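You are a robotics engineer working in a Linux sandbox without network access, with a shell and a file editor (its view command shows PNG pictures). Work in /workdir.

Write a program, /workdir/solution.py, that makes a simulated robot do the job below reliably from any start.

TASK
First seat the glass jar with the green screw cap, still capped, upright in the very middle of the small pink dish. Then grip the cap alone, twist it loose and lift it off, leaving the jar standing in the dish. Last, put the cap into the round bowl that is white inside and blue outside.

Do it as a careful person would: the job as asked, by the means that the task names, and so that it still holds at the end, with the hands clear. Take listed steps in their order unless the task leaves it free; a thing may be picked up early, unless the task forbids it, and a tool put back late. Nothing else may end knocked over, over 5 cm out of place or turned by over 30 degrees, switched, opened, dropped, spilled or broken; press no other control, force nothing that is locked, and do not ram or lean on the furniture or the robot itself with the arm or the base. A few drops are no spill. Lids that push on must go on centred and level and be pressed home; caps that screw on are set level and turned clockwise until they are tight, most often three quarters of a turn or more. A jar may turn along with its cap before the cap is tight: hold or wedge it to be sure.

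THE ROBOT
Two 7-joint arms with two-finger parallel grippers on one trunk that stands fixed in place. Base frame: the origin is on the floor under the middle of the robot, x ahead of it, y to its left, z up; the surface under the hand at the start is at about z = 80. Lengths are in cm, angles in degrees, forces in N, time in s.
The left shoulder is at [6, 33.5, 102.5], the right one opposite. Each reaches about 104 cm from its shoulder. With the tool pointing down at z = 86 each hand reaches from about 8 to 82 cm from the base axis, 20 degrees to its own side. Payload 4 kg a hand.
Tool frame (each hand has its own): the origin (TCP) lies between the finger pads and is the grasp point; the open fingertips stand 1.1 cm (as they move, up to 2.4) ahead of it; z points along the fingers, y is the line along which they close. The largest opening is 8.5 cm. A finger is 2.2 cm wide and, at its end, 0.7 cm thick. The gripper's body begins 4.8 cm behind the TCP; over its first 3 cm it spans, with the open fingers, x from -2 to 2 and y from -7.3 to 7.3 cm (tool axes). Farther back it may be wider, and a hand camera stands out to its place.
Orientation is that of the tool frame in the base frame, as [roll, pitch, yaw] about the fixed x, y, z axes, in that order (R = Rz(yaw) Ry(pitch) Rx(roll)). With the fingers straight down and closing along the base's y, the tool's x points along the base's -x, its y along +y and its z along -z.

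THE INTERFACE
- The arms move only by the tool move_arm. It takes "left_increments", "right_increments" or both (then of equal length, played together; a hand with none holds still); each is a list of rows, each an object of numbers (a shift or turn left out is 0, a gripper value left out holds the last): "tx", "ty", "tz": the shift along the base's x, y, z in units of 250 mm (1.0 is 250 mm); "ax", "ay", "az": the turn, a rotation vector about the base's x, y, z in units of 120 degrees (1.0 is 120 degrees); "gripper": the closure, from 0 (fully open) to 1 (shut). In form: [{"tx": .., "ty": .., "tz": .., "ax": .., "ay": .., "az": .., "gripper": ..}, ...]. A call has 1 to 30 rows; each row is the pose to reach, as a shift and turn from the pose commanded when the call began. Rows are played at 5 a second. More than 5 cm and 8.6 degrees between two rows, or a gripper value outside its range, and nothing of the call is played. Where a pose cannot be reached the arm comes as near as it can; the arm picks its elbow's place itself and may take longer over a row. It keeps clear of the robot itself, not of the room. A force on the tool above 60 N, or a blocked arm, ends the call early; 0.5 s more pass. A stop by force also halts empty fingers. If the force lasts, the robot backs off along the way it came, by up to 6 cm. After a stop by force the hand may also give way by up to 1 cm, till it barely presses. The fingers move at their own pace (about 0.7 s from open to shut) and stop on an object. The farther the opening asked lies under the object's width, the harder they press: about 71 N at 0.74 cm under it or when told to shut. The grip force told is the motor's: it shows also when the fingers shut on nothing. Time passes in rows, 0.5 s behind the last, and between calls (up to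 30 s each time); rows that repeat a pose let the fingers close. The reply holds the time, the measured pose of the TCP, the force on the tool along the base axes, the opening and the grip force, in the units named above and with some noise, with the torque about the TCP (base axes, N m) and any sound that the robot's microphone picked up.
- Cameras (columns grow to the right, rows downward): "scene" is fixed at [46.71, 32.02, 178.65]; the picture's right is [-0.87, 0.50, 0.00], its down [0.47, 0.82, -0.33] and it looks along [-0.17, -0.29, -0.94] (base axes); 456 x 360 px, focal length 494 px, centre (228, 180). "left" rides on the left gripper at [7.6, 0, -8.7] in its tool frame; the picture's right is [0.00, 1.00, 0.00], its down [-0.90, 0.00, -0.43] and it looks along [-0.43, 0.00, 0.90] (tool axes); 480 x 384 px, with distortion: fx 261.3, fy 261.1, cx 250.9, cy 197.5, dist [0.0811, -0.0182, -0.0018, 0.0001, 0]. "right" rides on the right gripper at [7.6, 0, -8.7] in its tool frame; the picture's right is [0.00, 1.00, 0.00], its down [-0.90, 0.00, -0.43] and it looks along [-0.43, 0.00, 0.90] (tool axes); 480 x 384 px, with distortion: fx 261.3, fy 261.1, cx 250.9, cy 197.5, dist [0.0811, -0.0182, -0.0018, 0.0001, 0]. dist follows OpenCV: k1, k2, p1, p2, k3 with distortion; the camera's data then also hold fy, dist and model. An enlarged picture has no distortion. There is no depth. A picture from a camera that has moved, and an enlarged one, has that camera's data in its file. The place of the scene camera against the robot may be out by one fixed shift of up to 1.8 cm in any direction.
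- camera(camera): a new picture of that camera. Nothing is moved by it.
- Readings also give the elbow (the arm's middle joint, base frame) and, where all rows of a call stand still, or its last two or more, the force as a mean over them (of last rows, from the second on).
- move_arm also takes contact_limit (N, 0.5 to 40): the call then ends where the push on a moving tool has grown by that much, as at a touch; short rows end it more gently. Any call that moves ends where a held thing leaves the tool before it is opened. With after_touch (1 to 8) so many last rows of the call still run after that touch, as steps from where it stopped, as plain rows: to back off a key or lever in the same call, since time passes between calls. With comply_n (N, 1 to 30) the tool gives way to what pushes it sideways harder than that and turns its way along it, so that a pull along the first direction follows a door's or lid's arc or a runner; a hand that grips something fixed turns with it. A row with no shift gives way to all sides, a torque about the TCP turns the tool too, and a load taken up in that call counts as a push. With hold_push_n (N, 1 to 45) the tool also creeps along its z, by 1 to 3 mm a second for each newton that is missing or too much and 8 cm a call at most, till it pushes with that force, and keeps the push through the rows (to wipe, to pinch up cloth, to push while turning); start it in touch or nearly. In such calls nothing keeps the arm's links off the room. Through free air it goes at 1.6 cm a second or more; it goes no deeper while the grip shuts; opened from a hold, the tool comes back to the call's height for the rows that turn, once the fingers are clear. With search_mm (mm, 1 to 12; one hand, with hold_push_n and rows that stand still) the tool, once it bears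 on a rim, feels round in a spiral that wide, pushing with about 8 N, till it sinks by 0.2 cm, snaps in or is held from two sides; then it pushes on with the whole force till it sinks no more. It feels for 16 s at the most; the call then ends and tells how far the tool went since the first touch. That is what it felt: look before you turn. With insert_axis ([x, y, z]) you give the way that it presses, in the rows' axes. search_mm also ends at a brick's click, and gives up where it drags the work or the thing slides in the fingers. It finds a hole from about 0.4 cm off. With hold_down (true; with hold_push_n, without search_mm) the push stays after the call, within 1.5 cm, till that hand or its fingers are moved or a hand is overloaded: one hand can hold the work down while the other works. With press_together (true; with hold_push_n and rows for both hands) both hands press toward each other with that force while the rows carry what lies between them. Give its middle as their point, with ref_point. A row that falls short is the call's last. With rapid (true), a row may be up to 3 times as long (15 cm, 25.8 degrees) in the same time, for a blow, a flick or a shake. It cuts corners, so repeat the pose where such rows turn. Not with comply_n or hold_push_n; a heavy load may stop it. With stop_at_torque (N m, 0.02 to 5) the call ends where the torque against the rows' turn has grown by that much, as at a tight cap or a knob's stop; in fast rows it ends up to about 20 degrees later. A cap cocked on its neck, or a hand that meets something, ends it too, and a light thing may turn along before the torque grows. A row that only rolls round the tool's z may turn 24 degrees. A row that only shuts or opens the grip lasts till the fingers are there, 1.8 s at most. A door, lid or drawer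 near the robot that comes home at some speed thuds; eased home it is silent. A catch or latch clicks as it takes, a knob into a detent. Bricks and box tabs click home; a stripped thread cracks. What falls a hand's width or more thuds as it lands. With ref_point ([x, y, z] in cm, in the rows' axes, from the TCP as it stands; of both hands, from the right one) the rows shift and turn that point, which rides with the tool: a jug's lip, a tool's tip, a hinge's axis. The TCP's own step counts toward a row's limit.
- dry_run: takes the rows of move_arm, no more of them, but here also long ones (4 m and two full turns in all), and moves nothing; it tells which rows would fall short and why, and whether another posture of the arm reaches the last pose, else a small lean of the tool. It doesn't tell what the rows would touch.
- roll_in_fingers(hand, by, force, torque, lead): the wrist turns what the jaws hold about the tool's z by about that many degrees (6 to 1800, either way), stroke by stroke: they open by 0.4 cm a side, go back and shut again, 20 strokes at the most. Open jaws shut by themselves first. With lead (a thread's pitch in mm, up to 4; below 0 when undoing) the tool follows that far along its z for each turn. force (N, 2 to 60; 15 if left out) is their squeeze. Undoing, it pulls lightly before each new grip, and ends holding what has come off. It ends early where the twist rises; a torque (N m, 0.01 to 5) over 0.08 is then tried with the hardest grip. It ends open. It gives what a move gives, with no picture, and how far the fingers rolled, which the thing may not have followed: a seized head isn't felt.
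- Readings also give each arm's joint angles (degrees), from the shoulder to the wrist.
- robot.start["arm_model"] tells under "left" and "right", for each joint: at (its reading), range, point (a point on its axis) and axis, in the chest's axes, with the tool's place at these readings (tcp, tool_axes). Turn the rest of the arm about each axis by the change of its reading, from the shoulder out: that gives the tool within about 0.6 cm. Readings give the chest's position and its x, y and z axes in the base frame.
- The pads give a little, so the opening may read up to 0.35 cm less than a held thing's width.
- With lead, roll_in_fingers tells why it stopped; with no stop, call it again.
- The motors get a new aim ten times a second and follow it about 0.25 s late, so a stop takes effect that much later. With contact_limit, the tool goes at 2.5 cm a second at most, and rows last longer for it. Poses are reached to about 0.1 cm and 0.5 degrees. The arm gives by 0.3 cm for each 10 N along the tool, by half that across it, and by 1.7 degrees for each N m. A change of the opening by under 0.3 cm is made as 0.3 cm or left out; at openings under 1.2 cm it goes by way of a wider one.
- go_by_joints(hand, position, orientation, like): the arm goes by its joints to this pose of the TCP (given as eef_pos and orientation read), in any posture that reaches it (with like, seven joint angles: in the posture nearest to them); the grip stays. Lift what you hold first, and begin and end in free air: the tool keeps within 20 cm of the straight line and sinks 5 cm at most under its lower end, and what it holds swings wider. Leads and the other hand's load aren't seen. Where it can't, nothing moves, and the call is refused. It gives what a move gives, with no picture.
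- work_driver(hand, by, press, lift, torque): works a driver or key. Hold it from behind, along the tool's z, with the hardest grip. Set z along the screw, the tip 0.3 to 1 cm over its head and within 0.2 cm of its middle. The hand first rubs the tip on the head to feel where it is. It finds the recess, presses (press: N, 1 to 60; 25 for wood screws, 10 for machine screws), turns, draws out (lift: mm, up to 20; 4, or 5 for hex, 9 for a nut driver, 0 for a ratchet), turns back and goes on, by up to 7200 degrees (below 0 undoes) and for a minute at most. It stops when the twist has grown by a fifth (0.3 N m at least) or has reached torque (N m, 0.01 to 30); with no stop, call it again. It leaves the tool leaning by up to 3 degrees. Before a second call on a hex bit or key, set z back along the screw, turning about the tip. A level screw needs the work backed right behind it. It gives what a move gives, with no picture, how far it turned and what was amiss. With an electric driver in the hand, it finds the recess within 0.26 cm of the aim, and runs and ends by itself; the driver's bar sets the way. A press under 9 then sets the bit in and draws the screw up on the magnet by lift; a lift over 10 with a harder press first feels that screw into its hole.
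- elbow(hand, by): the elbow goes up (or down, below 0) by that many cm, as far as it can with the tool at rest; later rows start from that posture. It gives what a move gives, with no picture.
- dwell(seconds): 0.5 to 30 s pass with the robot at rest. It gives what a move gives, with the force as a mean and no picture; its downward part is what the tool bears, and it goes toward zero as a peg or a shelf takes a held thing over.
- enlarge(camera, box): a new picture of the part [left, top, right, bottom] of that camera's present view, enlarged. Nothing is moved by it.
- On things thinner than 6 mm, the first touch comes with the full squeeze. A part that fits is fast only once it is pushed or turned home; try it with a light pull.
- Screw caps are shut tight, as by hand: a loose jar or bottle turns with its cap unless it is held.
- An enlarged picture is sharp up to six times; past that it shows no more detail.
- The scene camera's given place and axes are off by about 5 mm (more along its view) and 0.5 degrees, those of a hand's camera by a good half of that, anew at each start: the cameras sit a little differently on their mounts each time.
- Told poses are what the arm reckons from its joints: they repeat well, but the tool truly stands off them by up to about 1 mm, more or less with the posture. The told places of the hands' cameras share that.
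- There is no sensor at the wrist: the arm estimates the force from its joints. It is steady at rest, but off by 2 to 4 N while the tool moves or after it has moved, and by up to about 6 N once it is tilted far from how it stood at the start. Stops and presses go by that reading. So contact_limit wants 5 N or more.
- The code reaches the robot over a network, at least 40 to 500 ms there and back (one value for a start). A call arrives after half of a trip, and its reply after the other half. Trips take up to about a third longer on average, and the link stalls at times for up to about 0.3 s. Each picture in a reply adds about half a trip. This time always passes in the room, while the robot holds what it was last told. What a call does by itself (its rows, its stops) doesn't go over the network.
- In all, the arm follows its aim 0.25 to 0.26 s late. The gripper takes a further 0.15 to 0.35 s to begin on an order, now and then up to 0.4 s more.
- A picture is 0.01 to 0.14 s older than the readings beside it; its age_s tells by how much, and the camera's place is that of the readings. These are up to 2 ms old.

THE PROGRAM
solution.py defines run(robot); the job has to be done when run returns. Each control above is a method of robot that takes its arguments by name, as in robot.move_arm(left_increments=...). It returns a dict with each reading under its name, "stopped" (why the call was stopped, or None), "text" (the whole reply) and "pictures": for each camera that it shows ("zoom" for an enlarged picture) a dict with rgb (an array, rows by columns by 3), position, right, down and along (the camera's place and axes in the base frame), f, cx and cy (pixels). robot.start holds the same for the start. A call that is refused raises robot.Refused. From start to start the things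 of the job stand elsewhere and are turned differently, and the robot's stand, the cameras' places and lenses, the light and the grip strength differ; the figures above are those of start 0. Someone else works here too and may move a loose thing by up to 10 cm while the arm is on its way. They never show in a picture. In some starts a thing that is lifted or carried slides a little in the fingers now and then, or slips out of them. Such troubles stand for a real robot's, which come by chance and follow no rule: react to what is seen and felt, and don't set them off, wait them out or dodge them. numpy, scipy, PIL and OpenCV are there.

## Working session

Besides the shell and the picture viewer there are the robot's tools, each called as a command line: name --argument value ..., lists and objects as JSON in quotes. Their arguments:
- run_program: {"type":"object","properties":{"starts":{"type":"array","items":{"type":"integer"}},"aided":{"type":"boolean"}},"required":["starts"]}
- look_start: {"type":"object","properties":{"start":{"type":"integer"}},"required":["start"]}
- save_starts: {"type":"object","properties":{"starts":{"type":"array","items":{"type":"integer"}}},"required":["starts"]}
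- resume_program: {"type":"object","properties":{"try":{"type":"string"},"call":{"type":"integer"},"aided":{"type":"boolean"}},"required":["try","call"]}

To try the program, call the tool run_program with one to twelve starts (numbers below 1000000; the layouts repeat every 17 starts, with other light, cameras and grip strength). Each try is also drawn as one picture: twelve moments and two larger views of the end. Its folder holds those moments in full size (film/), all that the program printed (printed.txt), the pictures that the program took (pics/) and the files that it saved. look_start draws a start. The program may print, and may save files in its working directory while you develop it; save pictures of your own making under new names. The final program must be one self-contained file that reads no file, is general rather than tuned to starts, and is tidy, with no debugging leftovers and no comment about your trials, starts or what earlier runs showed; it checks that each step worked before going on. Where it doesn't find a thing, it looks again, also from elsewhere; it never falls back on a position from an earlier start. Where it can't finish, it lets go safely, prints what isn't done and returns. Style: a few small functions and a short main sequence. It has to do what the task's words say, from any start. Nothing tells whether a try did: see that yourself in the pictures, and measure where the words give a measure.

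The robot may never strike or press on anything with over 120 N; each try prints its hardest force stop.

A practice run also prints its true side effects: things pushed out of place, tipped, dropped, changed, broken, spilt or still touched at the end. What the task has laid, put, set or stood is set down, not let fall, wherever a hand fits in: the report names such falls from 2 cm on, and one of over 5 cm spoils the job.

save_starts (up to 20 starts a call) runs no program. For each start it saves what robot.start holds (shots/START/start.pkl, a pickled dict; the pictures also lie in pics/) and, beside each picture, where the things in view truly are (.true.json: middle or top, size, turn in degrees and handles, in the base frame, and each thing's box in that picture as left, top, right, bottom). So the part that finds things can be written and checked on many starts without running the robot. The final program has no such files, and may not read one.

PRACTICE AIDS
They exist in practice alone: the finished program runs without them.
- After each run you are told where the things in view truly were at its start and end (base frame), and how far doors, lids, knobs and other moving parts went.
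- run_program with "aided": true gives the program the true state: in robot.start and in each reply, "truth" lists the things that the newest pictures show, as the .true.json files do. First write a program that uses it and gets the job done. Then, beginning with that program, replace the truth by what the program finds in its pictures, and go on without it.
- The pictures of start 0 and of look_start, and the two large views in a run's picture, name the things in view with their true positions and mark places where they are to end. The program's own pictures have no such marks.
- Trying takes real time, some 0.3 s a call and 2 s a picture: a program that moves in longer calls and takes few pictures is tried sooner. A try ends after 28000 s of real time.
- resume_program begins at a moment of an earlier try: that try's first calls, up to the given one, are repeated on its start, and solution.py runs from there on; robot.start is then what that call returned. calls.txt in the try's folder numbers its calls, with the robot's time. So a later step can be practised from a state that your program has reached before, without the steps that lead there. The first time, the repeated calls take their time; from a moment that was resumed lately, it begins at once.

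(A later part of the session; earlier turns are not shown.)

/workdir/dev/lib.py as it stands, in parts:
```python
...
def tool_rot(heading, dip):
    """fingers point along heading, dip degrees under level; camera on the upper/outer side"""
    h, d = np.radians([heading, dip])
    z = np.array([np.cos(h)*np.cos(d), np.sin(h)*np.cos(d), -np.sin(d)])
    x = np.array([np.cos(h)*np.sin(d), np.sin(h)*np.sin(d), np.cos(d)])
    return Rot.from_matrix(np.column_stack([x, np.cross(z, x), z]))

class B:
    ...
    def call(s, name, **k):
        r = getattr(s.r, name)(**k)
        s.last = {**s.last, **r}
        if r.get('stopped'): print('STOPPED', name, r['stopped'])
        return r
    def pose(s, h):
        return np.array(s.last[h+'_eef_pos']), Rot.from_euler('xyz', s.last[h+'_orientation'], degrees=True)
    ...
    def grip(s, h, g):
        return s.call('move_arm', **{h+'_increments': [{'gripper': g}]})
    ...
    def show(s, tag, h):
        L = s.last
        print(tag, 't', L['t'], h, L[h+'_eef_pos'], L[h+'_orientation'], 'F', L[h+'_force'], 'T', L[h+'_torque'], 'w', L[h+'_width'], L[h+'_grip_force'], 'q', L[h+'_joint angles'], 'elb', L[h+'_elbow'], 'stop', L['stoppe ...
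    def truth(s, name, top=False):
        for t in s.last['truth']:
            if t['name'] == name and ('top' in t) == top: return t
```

View /workdir/dev/a.png

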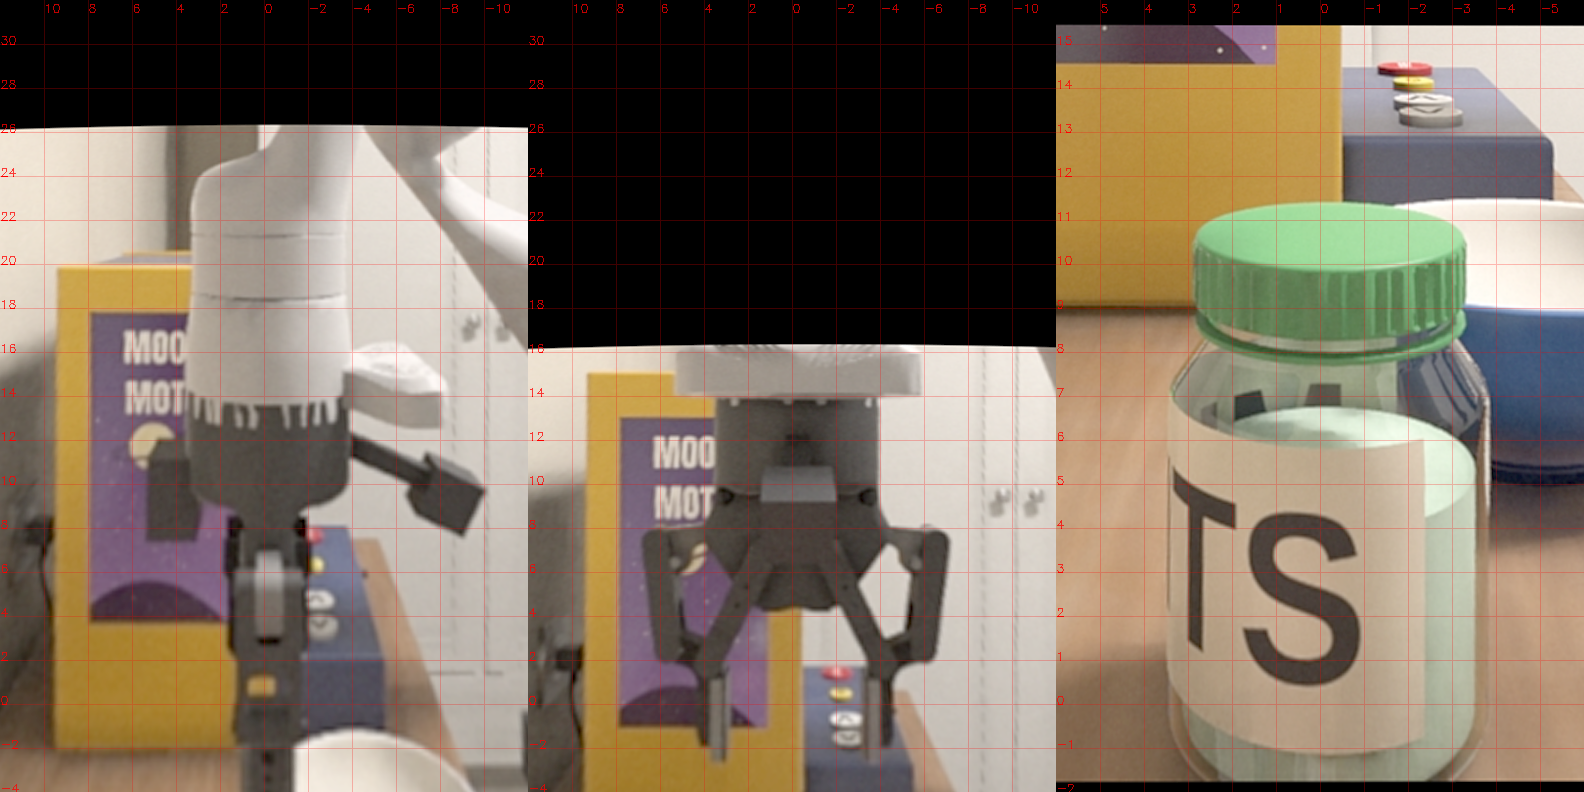

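```bash
cd /workdir; cat >> dev/lib.py <<'E'
    def heading(s, h):
        p, r = s.pose(h); m = r.as_matrix(); v = m[:2, 0] + m[:2, 2]
        seen = np.degrees(np.arctan2(v[1], v[0]))
        side = 1 if h == 'left' else -1
        guess = np.degrees(np.arctan2(p[1]-33.5*side, p[0]-6)) - side*s.last[h+'_joint angles'][6]
        return seen + 360*round((guess-seen)/360), np.degrees(np.arctan2(-m[2, 2], m[2, 0]))
    def path(s, h, legs, step=3.5, astep=8):
        p0, r0 = s.pose(h); a = np.r_[p0, s.heading(h)]; rows = []
        for leg in legs:
            b = np.array(leg, float)
            n = int(max(1, np.ceil(np.linalg.norm(b[:3]-a[:3])/step), np.ceil(np.linalg.norm(b[3:]-a[3:])/astep)))
            for q in np.linspace(a, b, n+1)[1:]:
                w = np.degrees((tool_rot(*q[3:])*r0.inv()).as_rotvec())
                rows.append((q, dict(zip(['tx','ty','tz','ax','ay','az'], map(float, np.r_[(q[:3]-p0)/25, w/120])))))
            a = b
        return rows
    def mv(s, h, leg, step=3.5, astep=8, **k):
        while True:
            rows = s.path(h, [leg], step, astep)
            r = s.call('move_arm', **{h+'_increments': [x[1] for x in rows[:20]]}, **k)
            if len(rows) <= 20 or r['stopped']: return r
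    def extra(s, r):
        return {k: v for k, v in r.items() if k not in s.r.start and k not in ('truth',)}
E
cat dev/lib.py > solution.py; cat >> solution.py <<'E'
def tr(b, tag):
    b.call('camera', camera='scene')
    print(tag, [(t['name'], t.get('centre'), t.get('yaw'), t.get('tilt')) for t in b.last['truth'] if t['name'] in ('mint jar', 'lid', 'jewellery dish') and 'centre' in t])
def run(robot):
    b = B(robot); T, H = 'right', 'left'
    jar = b.truth('lid')['centre']; d = b.truth('jewellery dish', True); dish = d['top']; bowl = b.truth('cereal bowl', True)['top']
    b.mv(H, [32, 46, 108, -70, 90]); b.show('park', H)
    h = d['yaw'] % 180
    b.mv(T, [*jar[:2], 97, h, 90]); b.show('over', T); b.call('camera', camera=T)
    b.mv(T, [*jar[:2], 91.3, h, 90], step=1.5); b.show('down', T); b.call('camera', camera=T)
    b.grip(T, 1.0); b.show('grip', T); b.call('camera', camera=T)
    b.mv(T, [*jar[:2], 94.5, h, 90], step=1); b.show('lift', T)
    b.mv(T, [*dish[:2], 94.5, h, 90], step=2); b.show('over dish', T); b.call('camera', camera=T); tr(b, 'over dish')
    r = b.mv(T, [*dish[:2], 91.0, h, 90], step=0.4, contact_limit=6); b.show('set', T); print(b.extra(r)); b.call('camera', camera=T)
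    b.grip(T, 0.0); b.show('open', T)
    b.mv(T, [*dish[:2], 104, 110, 90]); b.call('camera', camera=T); tr(b, 'seated')
    psi, dip = -70, 18
    z = tool_rot(psi, dip).as_matrix()[:, 2]; g = np.array([*dish[:2], 85.6]) - 0.5*np.array([*z[:2], 0])
    b.mv(H, [*(g-9*z+[0, 0, 6]), psi, dip]); b.show('pre', H)
    b.mv(H, [*(g-7*z), psi, dip]); b.show('pre2', H); b.call('camera', camera=H)
    r = b.mv(H, [*g, psi, dip], step=1, contact_limit=8); b.show('in', H); print(b.extra(r)); b.call('camera', camera=H)
    b.grip(H, 1.0); b.show('hold', H); tr(b, 'held')
    for hh in (110, -70):
        for dh in (-90, -60, -45, -30, 0, 30, 45, 60, 90):
            rows = b.path(T, [[*dish[:2], 104, hh, 90], [*dish[:2], 92.1, hh, 90], [*dish[:2], 92.1, hh+dh, 90]], 10, 30)
            print(hh, dh, len(rows), robot.dry_run(right_increments=[x[1] for x in rows])['text'][:300])
    r = b.mv(T, [*dish[:2], 92.1, 110, 90], step=1.5, contact_limit=8); b.show('on cap', T); print(b.extra(r))
    b.call('camera', camera=H); b.call('camera', camera=T); tr(b, 'on cap')
E
```

```text
(no output)
```

run_program --starts '[4]' --aided true

```text
start 4: the program ran to its end; ended at 43 s after 46 calls; force stops 0; side effects: mint jar is still touched; picture: runs/005_start4/film.png
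truly, at the start (base frame, cm): mint jar middle [43.8, -2.3, 85.4], turned 92.0 degrees; jewellery dish top [48.9, 14.4, 80.3], turned 105.0 degrees; lid middle [43.8, -2.3, 90.4], turned 92.0 degrees; cereal bowl top [36.7, -17.8, 80.8], turned -133.0 degrees; jewellery dish middle [48.9, 14.4, 80.9], turned 105.0 degrees; arcade game left button middle [38.5, -37.0, 88.2], slid to -0.0 (shut 0.0, open 0.3); cereal bowl middle [36.7, -17.8, 83.4], turned -133.0 degrees; calculator divide key middle [43.7, 27.9, 82.4], slid to -0.0 (shut 0.0, open 0.2); calculator times key middle [40.5, 27.9, 82.4], slid to -0.0 (shut 0.0, open 0.2); calculator minus key middle [37.3, 27.9, 82.4], slid to -0.0 (shut 0.0, open 0.2); calculator plus key middle [34.1, 27.9, 82.4], slid to -0.0 (shut 0.0, open 0.2); calculator nine key middle [43.7, 31.3, 82.4], slid to -0.0 (shut 0.0, open 0.2); calculator six key middle [40.5, 31.3, 82.4], slid to -0.0 (shut 0.0, open 0.2); arcade game right button middle [38.5, -41.5, 88.2], slid to -0.0 (shut 0.0, open 0.3); calculator three key middle [37.3, 31.3, 82.4], slid to -0.0 (shut 0.0, open 0.2); calculator equals key middle [34.1, 31.3, 82.4], slid to -0.0 (shut 0.0, open 0.2)
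truly, at the end (base frame, cm): mint jar middle [49.0, 14.4, 85.8], turned 92.0 degrees; lid middle [49.0, 14.4, 90.8], turned 92.0 degrees; jewellery dish middle [48.9, 14.4, 80.9], turned 105.0 degrees; calculator times key middle [40.5, 27.9, 82.4], slid to -0.0 (shut 0.0, open 0.2); calculator minus key middle [37.3, 27.9, 82.4], slid to -0.0 (shut 0.0, open 0.2); calculator six key middle [40.5, 31.3, 82.4], slid to -0.0 (shut 0.0, open 0.2); calculator middle [42.0, 33.0, 81.1], turned -90.0 degrees; calculator plus key middle [34.1, 27.9, 82.4], slid to -0.0 (shut 0.0, open 0.2); calculator three key middle [37.3, 31.3, 82.4], slid to -0.0 (shut 0.0, open 0.2); calculator five key middle [40.5, 34.7, 82.4], slid to -0.0 (shut 0.0, open 0.2); calculator equals key middle [34.1, 31.3, 82.4], slid to -0.0 (shut 0.0, open 0.2); calculator two key middle [37.3, 34.7, 82.4], slid to -0.0 (shut 0.0, open 0.2); calculator zero key middle [34.1, 34.7, 82.4], slid to -0.0 (shut 0.0, open 0.2); calculator one key middle [37.3, 38.1, 82.4], slid to -0.0 (shut 0.0, open 0.2); calculator clear key middle [34.1, 38.1, 82.4], slid to -0.0 (shut 0.0, open 0.2); cereal bowl middle [36.7, -17.8, 83.4], turned -133.0 degrees
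truly, parts that move: arcade game left button slides from 0 (shut) to 3 (open) mm: -0 at the start, -0 to -0 on the way, -0 at the end; calculator divide key slides from 0 (shut) to 2 (open) mm: -0 at the start, -0 to -0 on the way, -0 at the end; calculator times key slides from 0 (shut) to 2 (open) mm: -0 at the start, -0 to -0 on the way, -0 at the end; calculator minus key slides from 0 (shut) to 2 (open) mm: -0 at the start, -0 to -0 on the way, -0 at the end; calculator plus key slides from 0 (shut) to 2 (open) mm: -0 at the start, -0 to -0 on the way, -0 at the end; calculator nine key slides from 0 (shut) to 2 (open) mm: -0 at the start, -0 to -0 on the way, -0 at the end; calculator six key slides from 0 (shut) to 2 (open) mm: -0 at the start, -0 to -0 on the way, -0 at the end; arcade game right button slides from 0 (shut) to 3 (open) mm: -0 at the start, -0 to -0 on the way, -0 at the end
, -2.6, 0.5] T [0.06, -0.14, 0.59] w 8.53 0.1 q [-31.7, 40.3, -1.5, 126.3, -75.3, 73.9, 166.0] elb [28.9, 47.8, 134.6] stop None
pre2 t 25.9 left [46.39, 21.11, 87.8] [-179.3, -72.4, -70.9] F [-2.8, -1.1, 0.0] T [0.0, -0.18, 0.37] w 8.53 0.1 q [-39.2, 53.4, -15.5, 125.7, -78.0, 60.6, 175.6] elb [31.69, 54.7, 127.71] stop None
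in t 29.9 left [48.81, 14.86, 85.57] [179.1, -71.7, -69.3] F [-2.4, -0.7, -0.4] T [0.02, -0.12, 0.42] w 8.53 0.0 q [-54.7, 76.9, -57.0, 124.2, -74.5, 16.2, 172.9] elb [28.9, 66.79, 112.6] stop None
{"left joints allow a turn about the tool's z of": [150.0, -350.0]}
hold t 32.4 left [48.8, 14.87, 85.58] [179.1, -71.7, -69.3] F [-2.8, -0.6, 0.3] T [0.13, -0.15, 0.43] w 6.99 73.0 q [-54.7, 76.8, -57.0, 124.2, -74.5, 16.3, 172.9] elb [28.9, 66.79, 112.6] stop None
held [('mint jar', [49.0, 14.4, 85.8], 92.0, 0), ('lid', [49.0, 14.4, 90.8], 92.0, 0), ('jewellery dish', [48.9, 14.4, 80.9], 105.0, 0)]
110 -90 6 every row is in reach
110 -60 5 every row is in reach
110 -45 5 every row is in reach
110 -30 4 every row is in reach
110 0 4 every row is in reach
110 30 4 every row is in reach
110 45 5 every row is in reach
110 60 5 every row is in reach
110 90 6 every row is in reach
-70 -90 11 right hand would fall short: row 9 (row 9: joint 7 at its end (1 is at the shoulder); short by 0.0 cm and 7.0 degrees; another posture of the arm reaches the last pose)
-70 -60 10 right hand would fall short: row 9 (row 9: joint 7 at its end (1 is at the shoulder); short by 0.0 cm and 7.0 degrees; another posture of the arm reaches the last pose)
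-70 -45 10 right hand would fall short: row 9, 10 (row 9: joint 7 at its end (1 is at the shoulder); short by 0.0 cm and 15.0 degrees; another posture of the arm reaches the last pose)
-70 -30 9 right hand would fall short: row 9 (row 9: joint 7 at its end (1 is at the shoulder); short by 0.0 cm and 7.0 degrees; another posture of the arm reaches the last pose)
-70 0 9 every row is in reach
-70 30 9 every row is in reach
-70 45 10 every row is in reach
-70 60 10 every row is in reach
-70 90 11 every row is in reach
on cap t 41.8 right [48.86, 14.4, 92.07] [179.8, 0.0, 110.3] F [-0.7, -0.7, 1.1] T [-0.05, -0.07, 0.09] w 8.53 0.1 q [36.4, 55.1, -33.1, 48.2, 26.9, 82.4, 49.7] elb [33.99, -13.19, 126.81] stop None
{"right joints allow a turn about the tool's z of": [250.0, -130.0]}
on cap [('mint jar', [49.0, 14.4, 85.8], 92.0, 0), ('lid', [49.0, 14.4, 90.8], 92.0, 0), ('jewellery dish', [48.9, 14.4, 80.9], 105.0, 0)]
```

```bash
cd /workdir; R=runs/005_start4; head -14 $R/printed.txt | cut -c1-300; cat > dev/sheet.py <<'E'
import sys,glob,cv2,numpy as np,os
R=sys.argv[1]; pat=sys.argv[2] if len(sys.argv)>2 else ''
fs=[f for f in sorted(glob.glob(R+'/pics/*.png')) if any(p in os.path.basename(f) for p in pat.split(','))]
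if len(sys.argv)>3: a,b=map(int,sys.argv[3].split(':')); fs=fs[a:b]
ims=[]
for f in fs:
    im=cv2.resize(cv2.imread(f),(400,320)); cv2.putText(im,os.path.basename(f)[:-4],(4,16),0,.55,(0,0,255),2); ims.append(im)
while len(ims)%4: ims.append(ims[0]*0)
cv2.imwrite('/workdir/dev/a.png',np.vstack([np.hstack(ims[k:k+4]) for k in range(0,len(ims),4)]))
E
python3 dev/sheet.py $R "" 3:15
```

```text
park t 3.4 left [31.96, 46.06, 108.05] [179.9, -0.2, -69.9] F [-0.6, -0.9, -0.8] T [0.12, -0.19, 0.02] w 8.53 0.1 q [-20.8, -2.7, 6.0, 102.8, 0.1, 80.0, 96.7] elb [4.0, 32.8, 144.5] stop None
over t 6.4 right [43.85, -2.29, 97.0] [-179.9, 0.2, 105.1] F [-0.7, 0.2, 0.7] T [-0.09, -0.17, -0.02] w 8.53 0.1 q [14.7, 33.7, -40.7, 83.1, 22.6, 71.7, 47.2] elb [28.41, -27.82, 137.69] stop None
down t 8.2 right [43.68, -2.31, 91.25] [179.9, -0.2, 105.1] F [-1.6, -1.3, 1.5] T [0.06, -0.24, 0.08] w 8.53 0.0 q [15.3, 36.9, -38.9, 89.4, 25.1, 62.5, 44.9] elb [30.2, -27.09, 136.4] stop None
grip t 10.5 right [43.77, -2.33, 91.31] [179.9, -0.2, 105.0] F [0.0, -0.3, 2.3] T [-0.07, -0.06, 0.08] w 6.11 74.0 q [15.2, 36.9, -38.9, 89.2, 25.0, 62.6, 44.9] elb [30.32, -27.1, 136.3] stop None
lift t 12.3 right [43.75, -2.32, 94.51] [179.9, -0.2, 105.0] F [-0.7, -0.5, -2.4] T [-0.02, -0.04, -0.03] w 6.11 73.9 q [14.8, 34.8, -39.9, 86.2, 23.3, 67.2, 46.4] elb [29.1, -27.6, 137.31] stop None
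over dish t 14.8 right [48.89, 14.44, 94.43] [-179.7, 0.3, 105.0] F [-1.2, -0.4, -2.6] T [0.0, -0.22, -0.01] w 6.11 74.0 q [37.1, 55.1, -33.9, 43.6, 27.2, 87.2, 45.2] elb [33.71, -12.8, 126.81] stop None
over dish [('mint jar', [48.9, 14.4, 88.6], 92.0, 0), ('lid', [48.9, 14.5, 93.6], 92.0, 0), ('jewellery dish', [48.9, 14.4, 80.9], 105.0, 0)]
STOPPED move_arm stopped in row 9 (right hand): the force on the tool changed by as much as was asked; the commanded pose now lies on the row's line, as far along as the tool got
set t 18.1 right [48.93, 14.41, 91.69] [179.8, 0.2, 105.0] F [-1.3, -1.6, -1.2] T [0.14, -0.12, 0.14] w 6.11 74.2 q [36.3, 55.6, -33.7, 48.1, 27.8, 82.4, 44.0] elb [34.22, -13.11, 126.6] stop stopped in row 9 (right hand): the force on the tool changed by as much as was asked; the commanded pose now
{"right joints allow a turn about the tool's z of": [240.0, -140.0], 'stopped in row 9 (right hand)': "the force on the tool changed by as much as was asked; the commanded pose now lies on the row's line, as far along as the tool got"}
open t 19.7 right [48.93, 14.41, 91.71] [179.8, 0.2, 105.0] F [-0.9, 0.5, -0.1] T [-0.18, -0.06, 0.09] w 8.53 0.1 q [36.3, 55.6, -33.7, 48.1, 27.8, 82.4, 44.0] elb [34.22, -13.11, 126.6] stop None
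seated [('mint jar', [49.0, 14.4, 85.8], 92.0, 0), ('lid', [49.0, 14.4, 90.8], 92.0, 0), ('jewellery dish', [48.9, 14.4, 80.9], 105.0, 0)]
pre t 24.5 left [45.84, 22.86, 94.38] [179.6, -71.9, -69.5] F [-3.1, -2.6, 0.5] T [0.06, -0.14, 0.59] w 8.53 0.1 q [-31.7, 40.3, -1.5, 126.3, -75.3, 73.9, 166.0] elb [28.9, 47.8, 134.6] stop None
pre2 t 25.9 left [46.39, 21.11, 87.8] [-179.3, -72.4, -70.9] F [-2.8, -1.1, 0.0] T [0.0, -0.18, 0.37] w 8.53 0.1 q [-39.2, 53.4, -15.5, 125.7, -78.0, 60.6, 175.6] elb [31.69, 54.7, 127.71] stop None
```

View /workdir/dev/a.png

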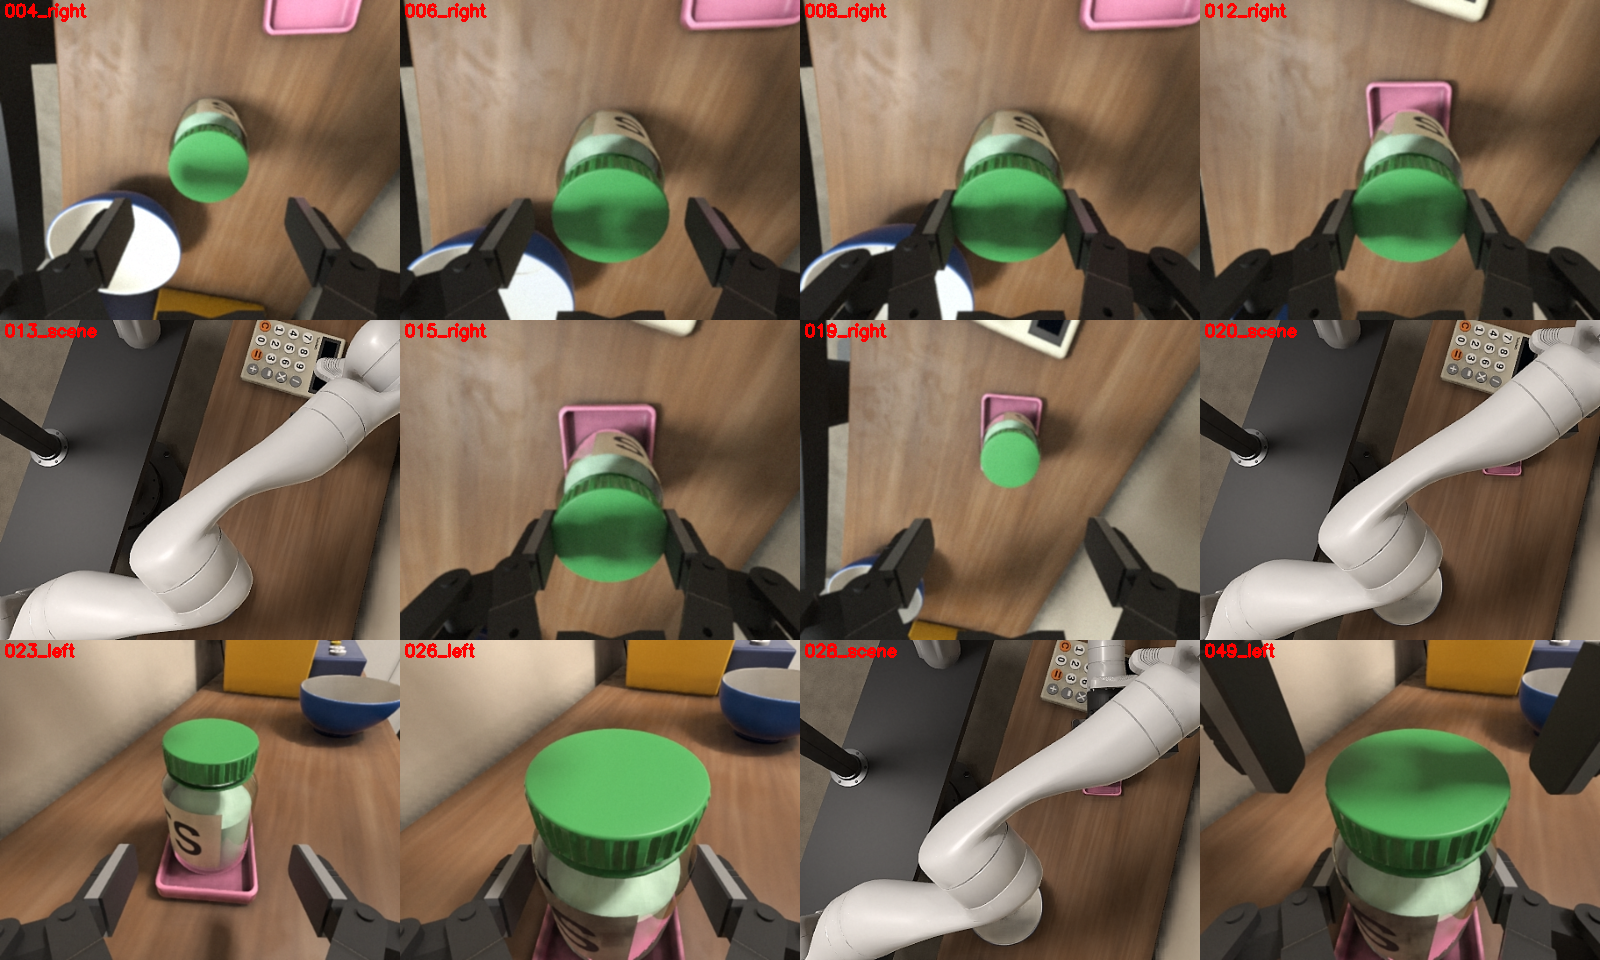

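View /workdir/runs/005_start4/film.png

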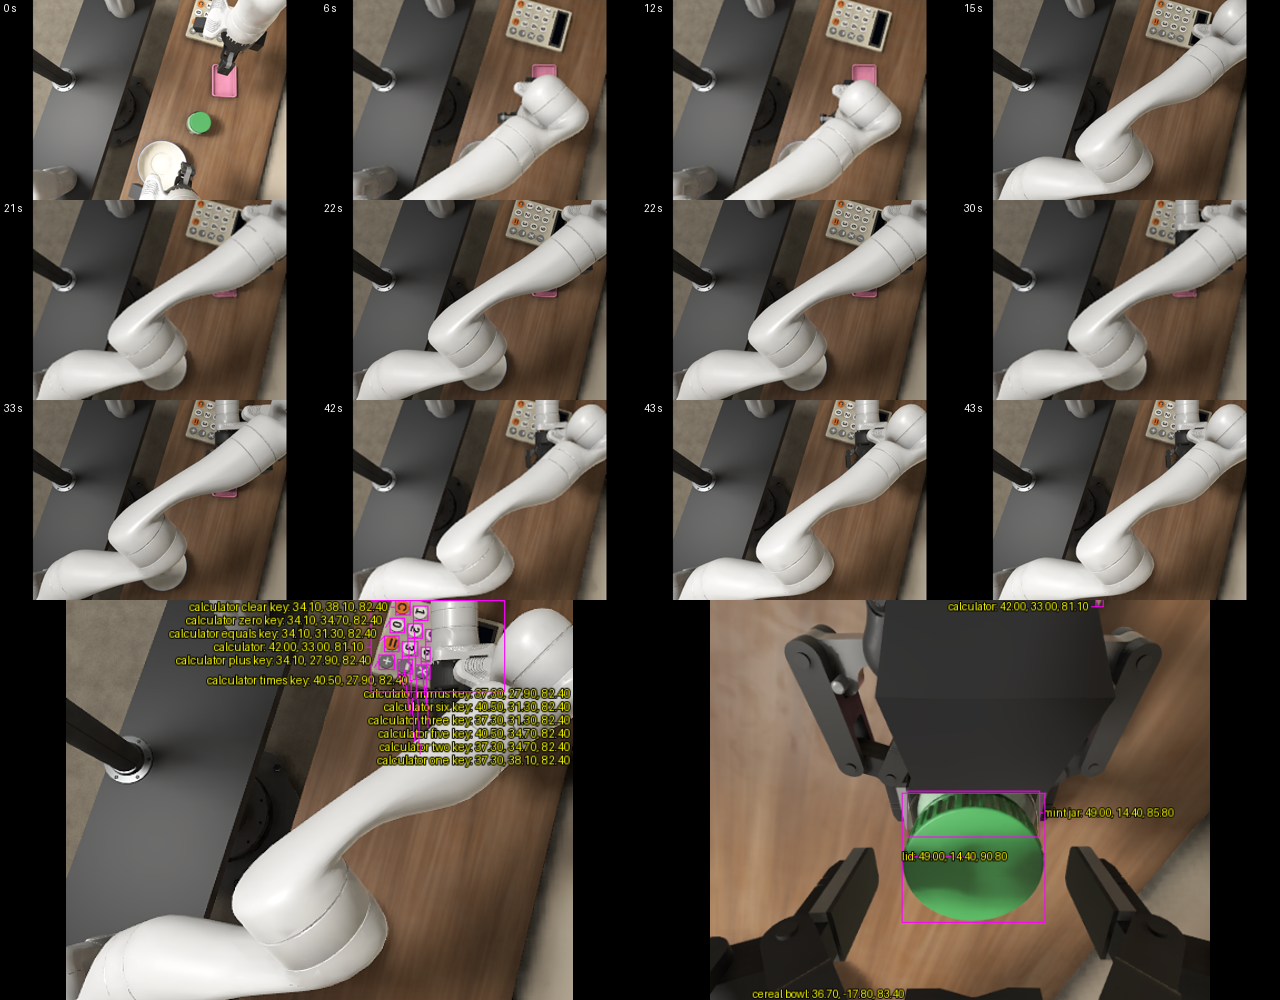

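```bash
cd /workdir; tail -3 runs/005_start4/calls.txt; cat dev/lib.py > solution.py; cat >> solution.py <<'E'
def tr(b, tag):
    b.call('camera', camera='left')
    print(tag, [(t['name'], t.get('centre'), t.get('yaw'), t.get('tilt')) for t in b.last['truth'] if t['name'] in ('mint jar', 'lid', 'jewellery dish') and 'centre' in t])
def sh(b, tag):
    L = b.last
    print(tag, L['t'], 'R', L['right_eef_pos'], L['right_orientation'], L['right_force'], L['right_torque'], L['right_width'], 'L', L['left_force'], L['left_torque'], L['left_width'], (L['stopped'] or '')[:60], L.get('sound'))
def run(robot):
    b = B(robot); T, H = 'right', 'left'
    b.call('dwell', seconds=0.5)
    c = [48.95, 14.4]; z = 92.0
    for k in range(12):
        b.mv(T, [*c, z, 80, 90], grip=None) if 0 else b.mv(T, [*c, z, 80, 90]); 
        b.grip(T, 1.0); sh(b, 'grip')
        if k == 0:
            for h in (85, 90, 95, 100, 110):
                b.mv(T, [*c, z, h, 90], astep=3); sh(b, 'turn')
        r = b.mv(T, [*c, z, 140, 90], astep=6); sh(b, 'turn'); tr(b, 'turned')
        r = b.mv(T, [*c, z+0.8, 140, 90], step=0.1, contact_limit=8); sh(b, 'pull')
        if not r['stopped']:
            b.mv(T, [*c, z+3, 140, 90], step=0.5, contact_limit=8); sh(b, 'pull2'); tr(b, 'off'); break
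        b.mv(T, [*c, z, 140, 90])
        b.grip(T, 0.15); sh(b, 'open')
E
```

```text
44 42.0 s camera
45 42.4 s camera
46 42.7 s camera
```

resume_program --try "runs/005_start4" --call 43 --aided true

```text
start 4: the program ran to its end; ended at 59 s after 13 calls; force stops 0; side effects: mint jar is still touched; mint jar/cap is still touched; picture: runs/006_start4/film.png
truly, at the start (base frame, cm): mint jar middle [43.8, -2.3, 85.4], turned 92.0 degrees; jewellery dish top [48.9, 14.4, 80.3], turned 105.0 degrees; lid middle [43.8, -2.3, 90.4], turned 92.0 degrees; cereal bowl top [36.7, -17.8, 80.8], turned -133.0 degrees; jewellery dish middle [48.9, 14.4, 80.9], turned 105.0 degrees; arcade game left button middle [38.5, -37.0, 88.2], slid to -0.0 (shut 0.0, open 0.3); cereal bowl middle [36.7, -17.8, 83.4], turned -133.0 degrees; calculator divide key middle [43.7, 27.9, 82.4], slid to -0.0 (shut 0.0, open 0.2); calculator times key middle [40.5, 27.9, 82.4], slid to -0.0 (shut 0.0, open 0.2); calculator minus key middle [37.3, 27.9, 82.4], slid to -0.0 (shut 0.0, open 0.2); calculator plus key middle [34.1, 27.9, 82.4], slid to -0.0 (shut 0.0, open 0.2); calculator nine key middle [43.7, 31.3, 82.4], slid to -0.0 (shut 0.0, open 0.2); calculator six key middle [40.5, 31.3, 82.4], slid to -0.0 (shut 0.0, open 0.2); arcade game right button middle [38.5, -41.5, 88.2], slid to -0.0 (shut 0.0, open 0.3); calculator three key middle [37.3, 31.3, 82.4], slid to -0.0 (shut 0.0, open 0.2); calculator equals key middle [34.1, 31.3, 82.4], slid to -0.0 (shut 0.0, open 0.2)
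truly, at the end (base frame, cm): mint jar middle [49.1, 14.2, 85.9], turned 95.0 degrees; lid middle [49.0, 14.2, 91.0], turned 152.0 degrees; jewellery dish middle [49.0, 14.3, 80.9], turned 106.0 degrees; calculator times key middle [40.5, 27.9, 82.4], slid to -0.0 (shut 0.0, open 0.2); calculator minus key middle [37.3, 27.9, 82.4], slid to -0.0 (shut 0.0, open 0.2); calculator six key middle [40.5, 31.3, 82.4], slid to -0.0 (shut 0.0, open 0.2); calculator middle [42.0, 33.0, 81.1], turned -90.0 degrees; calculator plus key middle [34.1, 27.9, 82.4], slid to -0.0 (shut 0.0, open 0.2); calculator three key middle [37.3, 31.3, 82.4], slid to -0.0 (shut 0.0, open 0.2); calculator five key middle [40.5, 34.7, 82.4], slid to -0.0 (shut 0.0, open 0.2); calculator equals key middle [34.1, 31.3, 82.4], slid to -0.0 (shut 0.0, open 0.2); calculator two key middle [37.3, 34.7, 82.4], slid to -0.0 (shut 0.0, open 0.2); calculator zero key middle [34.1, 34.7, 82.4], slid to -0.0 (shut 0.0, open 0.2); calculator one key middle [37.3, 38.1, 82.4], slid to -0.0 (shut 0.0, open 0.2); calculator clear key middle [34.1, 38.1, 82.4], slid to -0.0 (shut 0.0, open 0.2); cereal bowl middle [36.7, -17.8, 83.4], turned -133.0 degrees
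truly, parts that move: arcade game left button slides from 0 (shut) to 3 (open) mm: -0 at the start, -0 to -0 on the way, -0 at the end; calculator divide key slides from 0 (shut) to 2 (open) mm: -0 at the start, -0 to -0 on the way, -0 at the end; calculator times key slides from 0 (shut) to 2 (open) mm: -0 at the start, -0 to -0 on the way, -0 at the end; calculator minus key slides from 0 (shut) to 2 (open) mm: -0 at the start, -0 to -0 on the way, -0 at the end; calculator plus key slides from 0 (shut) to 2 (open) mm: -0 at the start, -0 to -0 on the way, -0 at the end; calculator nine key slides from 0 (shut) to 2 (open) mm: -0 at the start, -0 to -0 on the way, -0 at the end; calculator six key slides from 0 (shut) to 2 (open) mm: -0 at the start, -0 to -0 on the way, -0 at the end; arcade game right button slides from 0 (shut) to 3 (open) mm: -0 at the start, -0 to -0 on the way, -0 at the end
grip 46.6 R [48.96, 14.41, 92.02] [-179.8, 0.0, 79.9] [-0.9, -0.8, 0.8] [-0.03, -0.04, 0.11] 6.11 L [-1.0, -0.4, 0.4] [0.24, -0.03, 0.39] 6.99  None
turn 47.7 R [49.02, 14.49, 92.02] [-179.9, 0.0, 83.2] [-1.9, 2.8, 1.1] [0.02, -0.11, -0.79] 6.11 L [-3.2, -4.5, -0.1] [0.08, -0.33, 1.36] 6.92  None
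turn 49.0 R [48.95, 14.55, 92.09] [-178.8, -0.2, 89.3] [2.2, 8.2, 1.4] [0.02, 0.84, -1.21] 6.11 L [-6.5, -8.0, 0.1] [0.68, -1.35, 1.64] 6.92  None
turn 50.1 R [48.87, 14.49, 92.07] [-179.9, -0.5, 95.3] [1.6, 7.1, 4.4] [0.07, 0.62, -1.19] 6.11 L [-6.6, -6.6, 0.5] [0.36, -1.18, 1.48] 6.97  None
turn 51.3 R [48.85, 14.38, 92.11] [178.9, -0.3, 100.6] [-0.3, 4.4, 3.4] [0.44, 0.54, -0.79] 6.11 L [-3.8, -5.5, 1.3] [0.34, -0.43, 1.12] 6.97  None
turn 52.8 R [48.95, 14.33, 92.09] [179.7, 0.1, 111.2] [-3.2, 0.5, 6.4] [0.41, 0.24, -0.16] 6.11 L [-2.4, -1.4, 3.9] [0.35, -0.11, 0.59] 6.97  None
turn 54.5 R [48.94, 14.28, 92.13] [-179.9, 0.4, 140.3] [-2.1, 0.6, 8.8] [-0.01, 0.41, -0.07] 6.11 L [-2.5, -1.8, 3.5] [0.44, -0.21, 0.63] 6.97  None
turned [('mint jar', [49.1, 14.2, 85.9], 95.0, 1), ('lid', [49.0, 14.3, 90.9], 152.0, 1), ('jewellery dish', [49.0, 14.3, 80.9], 106.0, 0)]
pull 56.9 R [48.97, 14.28, 92.12] [-179.7, 0.3, 140.2] [-4.1, 0.1, -1.1] [0.07, 0.05, 0.11] 6.11 L [-1.4, -1.9, 4.3] [0.39, -0.12, 0.49] 6.97  None
STOPPED move_arm stopped in row 3 (right hand): the force on the tool changed by as much as was asked; the commanded pose now lies on the row's line, as far along as the tool got
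pull2 58.3 R [49.01, 14.23, 92.13] [-179.9, 0.4, 140.2] [-2.2, -0.2, -2.3] [-0.04, 0.04, 0.09] 6.11 L [-2.1, -1.5, -0.6] [0.17, -0.19, 0.51] 6.97 stopped in row 3 (right hand): the force on the tool changed None
off [('mint jar', [49.1, 14.2, 85.9], 95.0, 1), ('lid', [49.0, 14.2, 91.0], 152.0, 1), ('jewellery dish', [49.0, 14.3, 80.9], 106.0, 0)]
```

```bash
cd /workdir; cat dev/lib.py > solution.py; cat >> solution.py <<'E'
def tr(b, tag):
    b.call('camera', camera='left')
    print(tag, [(t['name'], t.get('centre'), t.get('yaw'), t.get('tilt')) for t in b.last['truth'] if t['name'] in ('mint jar', 'lid', 'jewellery dish') and 'centre' in t])
def sh(b, tag):
    L = b.last
    print(tag, L['t'], 'R', L['right_eef_pos'], L['right_orientation'], L['right_force'], L['right_torque'], L['right_width'], 'L', L['left_force'], L['left_torque'], L['left_width'], (L['stopped'] or '')[:60], L.get('sound'))
def run(robot):
    b = B(robot); T, H = 'right', 'left'
    b.call('dwell', seconds=0.5)
    c = [48.95, 14.4]; z = 92.0
    b.mv(T, [*c, z, 80, 90]); b.grip(T, 1.0); sh(b, 'grip')
    b.mv(T, [*c, z, 140, 90], astep=4); sh(b, 'turn'); tr(b, 'turned')
    b.grip(T, 0.15); b.mv(T, [*c, z, 110, 90]); sh(b, 'mid')
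    for by in (-60, -120, -360, -360):
        r = b.call('roll_in_fingers', hand=T, by=by, force=30, lead=-3); print(b.extra(r)); sh(b, 'rolled'); tr(b, 'rolled')
        if b.last['right_width'] < 6.3: break
    b.mv(T, [*c, z+4, 110, 90], step=0.5, contact_limit=10); sh(b, 'pull2'); tr(b, 'off')
E
```

```text
(no output)
```

resume_program --try "runs/005_start4" --call 43 --aided true

```text
start 4: the program ran to its end; ended at 113 s after 13 calls; force stops 0; side effects: mint jar is still touched; mint jar/cap is still touched; picture: runs/007_start4/film.png
truly, at the start (base frame, cm): mint jar middle [43.8, -2.3, 85.4], turned 92.0 degrees; jewellery dish top [48.9, 14.4, 80.3], turned 105.0 degrees; lid middle [43.8, -2.3, 90.4], turned 92.0 degrees; cereal bowl top [36.7, -17.8, 80.8], turned -133.0 degrees; jewellery dish middle [48.9, 14.4, 80.9], turned 105.0 degrees; arcade game left button middle [38.5, -37.0, 88.2], slid to -0.0 (shut 0.0, open 0.3); cereal bowl middle [36.7, -17.8, 83.4], turned -133.0 degrees; calculator divide key middle [43.7, 27.9, 82.4], slid to -0.0 (shut 0.0, open 0.2); calculator times key middle [40.5, 27.9, 82.4], slid to -0.0 (shut 0.0, open 0.2); calculator minus key middle [37.3, 27.9, 82.4], slid to -0.0 (shut 0.0, open 0.2); calculator plus key middle [34.1, 27.9, 82.4], slid to -0.0 (shut 0.0, open 0.2); calculator nine key middle [43.7, 31.3, 82.4], slid to -0.0 (shut 0.0, open 0.2); calculator six key middle [40.5, 31.3, 82.4], slid to -0.0 (shut 0.0, open 0.2); arcade game right button middle [38.5, -41.5, 88.2], slid to -0.0 (shut 0.0, open 0.3); calculator three key middle [37.3, 31.3, 82.4], slid to -0.0 (shut 0.0, open 0.2); calculator equals key middle [34.1, 31.3, 82.4], slid to -0.0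 (shut 0.0, open 0.2)
truly, at the end (base frame, cm): mint jar middle [48.5, 14.2, 85.9], turned 94.0 degrees; lid middle [48.4, 14.2, 91.1], turned -72.0 degrees; jewellery dish middle [48.7, 13.9, 80.9], turned 107.0 degrees; calculator times key middle [40.5, 27.9, 82.4], slid to -0.0 (shut 0.0, open 0.2); calculator minus key middle [37.3, 27.9, 82.4], slid to -0.0 (shut 0.0, open 0.2); calculator six key middle [40.5, 31.3, 82.4], slid to -0.0 (shut 0.0, open 0.2); calculator plus key middle [34.1, 27.9, 82.4], slid to -0.0 (shut 0.0, open 0.2); calculator middle [42.0, 33.0, 81.1], turned -90.0 degrees; calculator three key middle [37.3, 31.3, 82.4], slid to -0.0 (shut 0.0, open 0.2); calculator equals key middle [34.1, 31.3, 82.4], slid to -0.0 (shut 0.0, open 0.2); calculator two key middle [37.3, 34.7, 82.4], slid to -0.0 (shut 0.0, open 0.2); calculator zero key middle [34.1, 34.7, 82.4], slid to -0.0 (shut 0.0, open 0.2); calculator one key middle [37.3, 38.1, 82.4], slid to -0.0 (shut 0.0, open 0.2); calculator clear key middle [34.1, 38.1, 82.4], slid to -0.0 (shut 0.0, open 0.2); cereal bowl middle [36.7, -17.8, 83.4], turned -133.0 degrees
truly, parts that move: arcade game left button slides from 0 (shut) to 3 (open) mm: -0 at the start, -0 to -0 on the way, -0 at the end; calculator divide key slides from 0 (shut) to 2 (open) mm: -0 at the start, -0 to -0 on the way, -0 at the end; calculator times key slides from 0 (shut) to 2 (open) mm: -0 at the start, -0 to -0 on the way, -0 at the end; calculator minus key slides from 0 (shut) to 2 (open) mm: -0 at the start, -0 to -0 on the way, -0 at the end; calculator plus key slides from 0 (shut) to 2 (open) mm: -0 at the start, -0 to -0 on the way, -0 at the end; calculator nine key slides from 0 (shut) to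 2 (open) mm: -0 at the start, -0 to -0 on the way, -0 at the end; calculator six key slides from 0 (shut) to 2 (open) mm: -0 at the start, -0 to -0 on the way, -0 at the end; arcade game right button slides from 0 (shut) to 3 (open) mm: -0 at the start, -0 to -0 on the way, -0 at the end
grip 46.6 R [48.96, 14.41, 92.02] [-179.8, 0.0, 79.9] [-0.9, -0.8, 0.8] [-0.03, -0.04, 0.11] 6.11 L [-1.0, -0.4, 0.4] [0.24, -0.03, 0.39] 6.99  None
turn 50.5 R [48.97, 14.3, 92.1] [-179.9, 0.1, 139.9] [-0.8, -2.2, 5.2] [-0.09, 0.04, 0.01] 6.11 L [-2.1, 1.1, 1.3] [0.07, -0.08, 0.42] 6.92  None
turned [('mint jar', [49.0, 14.3, 85.8], 95.0, 0), ('lid', [49.0, 14.3, 90.9], 152.0, 0), ('jewellery dish', [49.0, 14.4, 80.9], 106.0, 0)]
mid 54.0 R [49.02, 14.51, 91.83] [179.7, -0.1, 110.1] [-0.5, -0.2, -0.2] [0.04, -0.01, 0.02] 7.28 L [-3.7, -1.9, 1.0] [0.27, -0.17, 0.46] 6.92  None
{'left_mean force': [-2.58, -1.4, 1.09], 'right_mean force': [-1.31, -0.59, 1.04], 'fingers rolled': -60.0, 'strokes': 1}
rolled 60.8 R [48.88, 14.32, 91.98] [179.9, 0.2, 170.0] [-1.1, -0.1, 1.0] [0.02, -0.11, 0.06] 7.57 L [-2.7, -1.5, 1.2] [0.29, -0.1, 0.46] 6.92  None
rolled [('mint jar', [49.0, 14.2, 85.8], 95.0, 0), ('lid', [49.0, 14.3, 90.9], -148.0, 0), ('jewellery dish', [49.0, 14.4, 80.9], 106.0, 0)]
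STOPPED roll_in_fingers the grip shut on nothing
{'left_mean force': [-2.39, -1.67, -0.63], 'right_mean force': [-0.4, -0.66, 1.01], 'fingers rolled': -5.0, 'strokes': 2}
rolled 110.5 R [52.99, 14.19, 93.02] [-179.5, 0.7, 170.6] [-0.5, -0.4, 0.8] [-0.06, -0.02, -0.03] 0.0 L [-2.4, -1.7, -0.7] [0.08, -0.19, 0.31] 6.92 the grip shut on nothing None
rolled [('mint jar', [48.9, 14.2, 85.8], 95.0, 0), ('lid', [48.9, 14.2, 91.0], -71.0, 0), ('jewellery dish', [48.8, 14.0, 80.9], 107.0, 0)]
STOPPED move_arm stopped in row 5 (right hand): the force on the tool changed by as much as was asked; the commanded pose now lies on the row's line, as far along as the tool got
pull2 112.5 R [52.57, 13.83, 93.46] [-179.9, 1.1, 154.3] [0.0, 0.4, 1.5] [-0.15, -0.13, 0.03] 0.0 L [-3.8, -1.3, -3.5] [0.06, -0.11, 0.41] 6.92 stopped in row 5 (right hand): the force on the tool changed None
off [('mint jar', [48.5, 14.2, 85.9], 94.0, 1), ('lid', [48.5, 14.2, 91.1], -72.0, 1), ('jewellery dish', [48.7, 13.9, 80.9], 107.0, 0)]
```

```bash
cd /workdir; cat dev/lib.py > solution.py; cat >> solution.py <<'E'
def tr(b, tag):
    b.call('camera', camera='left')
    print(tag, [(t['name'], t.get('centre'), t.get('yaw'), t.get('tilt')) for t in b.last['truth'] if t['name'] in ('mint jar', 'lid', 'jewellery dish') and 'centre' in t])
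def sh(b, tag):
    L = b.last
    print(tag, L['t'], 'R', L['right_eef_pos'], L['right_orientation'][2], L['right_force'], L['right_torque'][2], L['right_width'], 'L', L['left_eef_pos'], L['left_force'], (L['stopped'] or '')[:20], [k for k in L if 'sound' in k or 'heard' in k])
def rel(b, h, dz, turn, n, **k):
    return b.call('move_arm', **{h+'_increments': [{'tz': dz/25*i/n, 'az': turn/120*i/n} for i in range(1, n+1)]}, **k)
def run(robot):
    b = B(robot); T, H = 'right', 'left'
    b.call('dwell', seconds=0.5)
    c = [48.95, 14.4]; z = 92.0
    b.mv(T, [*c, z, 75, 90])
    for k in range(12):
        b.grip(T, 1.0); sh(b, 'grip')
        rel(b, T, 0.05, 70, 16 if k == 0 else 9); sh(b, 'turn')
        z0 = b.last['right_eef_pos'][2]
        rel(b, T, 0.6, 0, 3); sh(b, 'pull'); tr(b, 'pulled')
        if b.last['right_eef_pos'][2] - z0 > 0.45:
            r = rel(b, T, 3, 0, 8, contact_limit=8); sh(b, 'pull2'); tr(b, 'off'); b.call('camera', camera=T); break
        rel(b, T, -0.6, 0, 2)
        b.grip(T, 0.12); rel(b, T, 0, -70, 5); sh(b, 'back')
E
```

```text
(no output)
```

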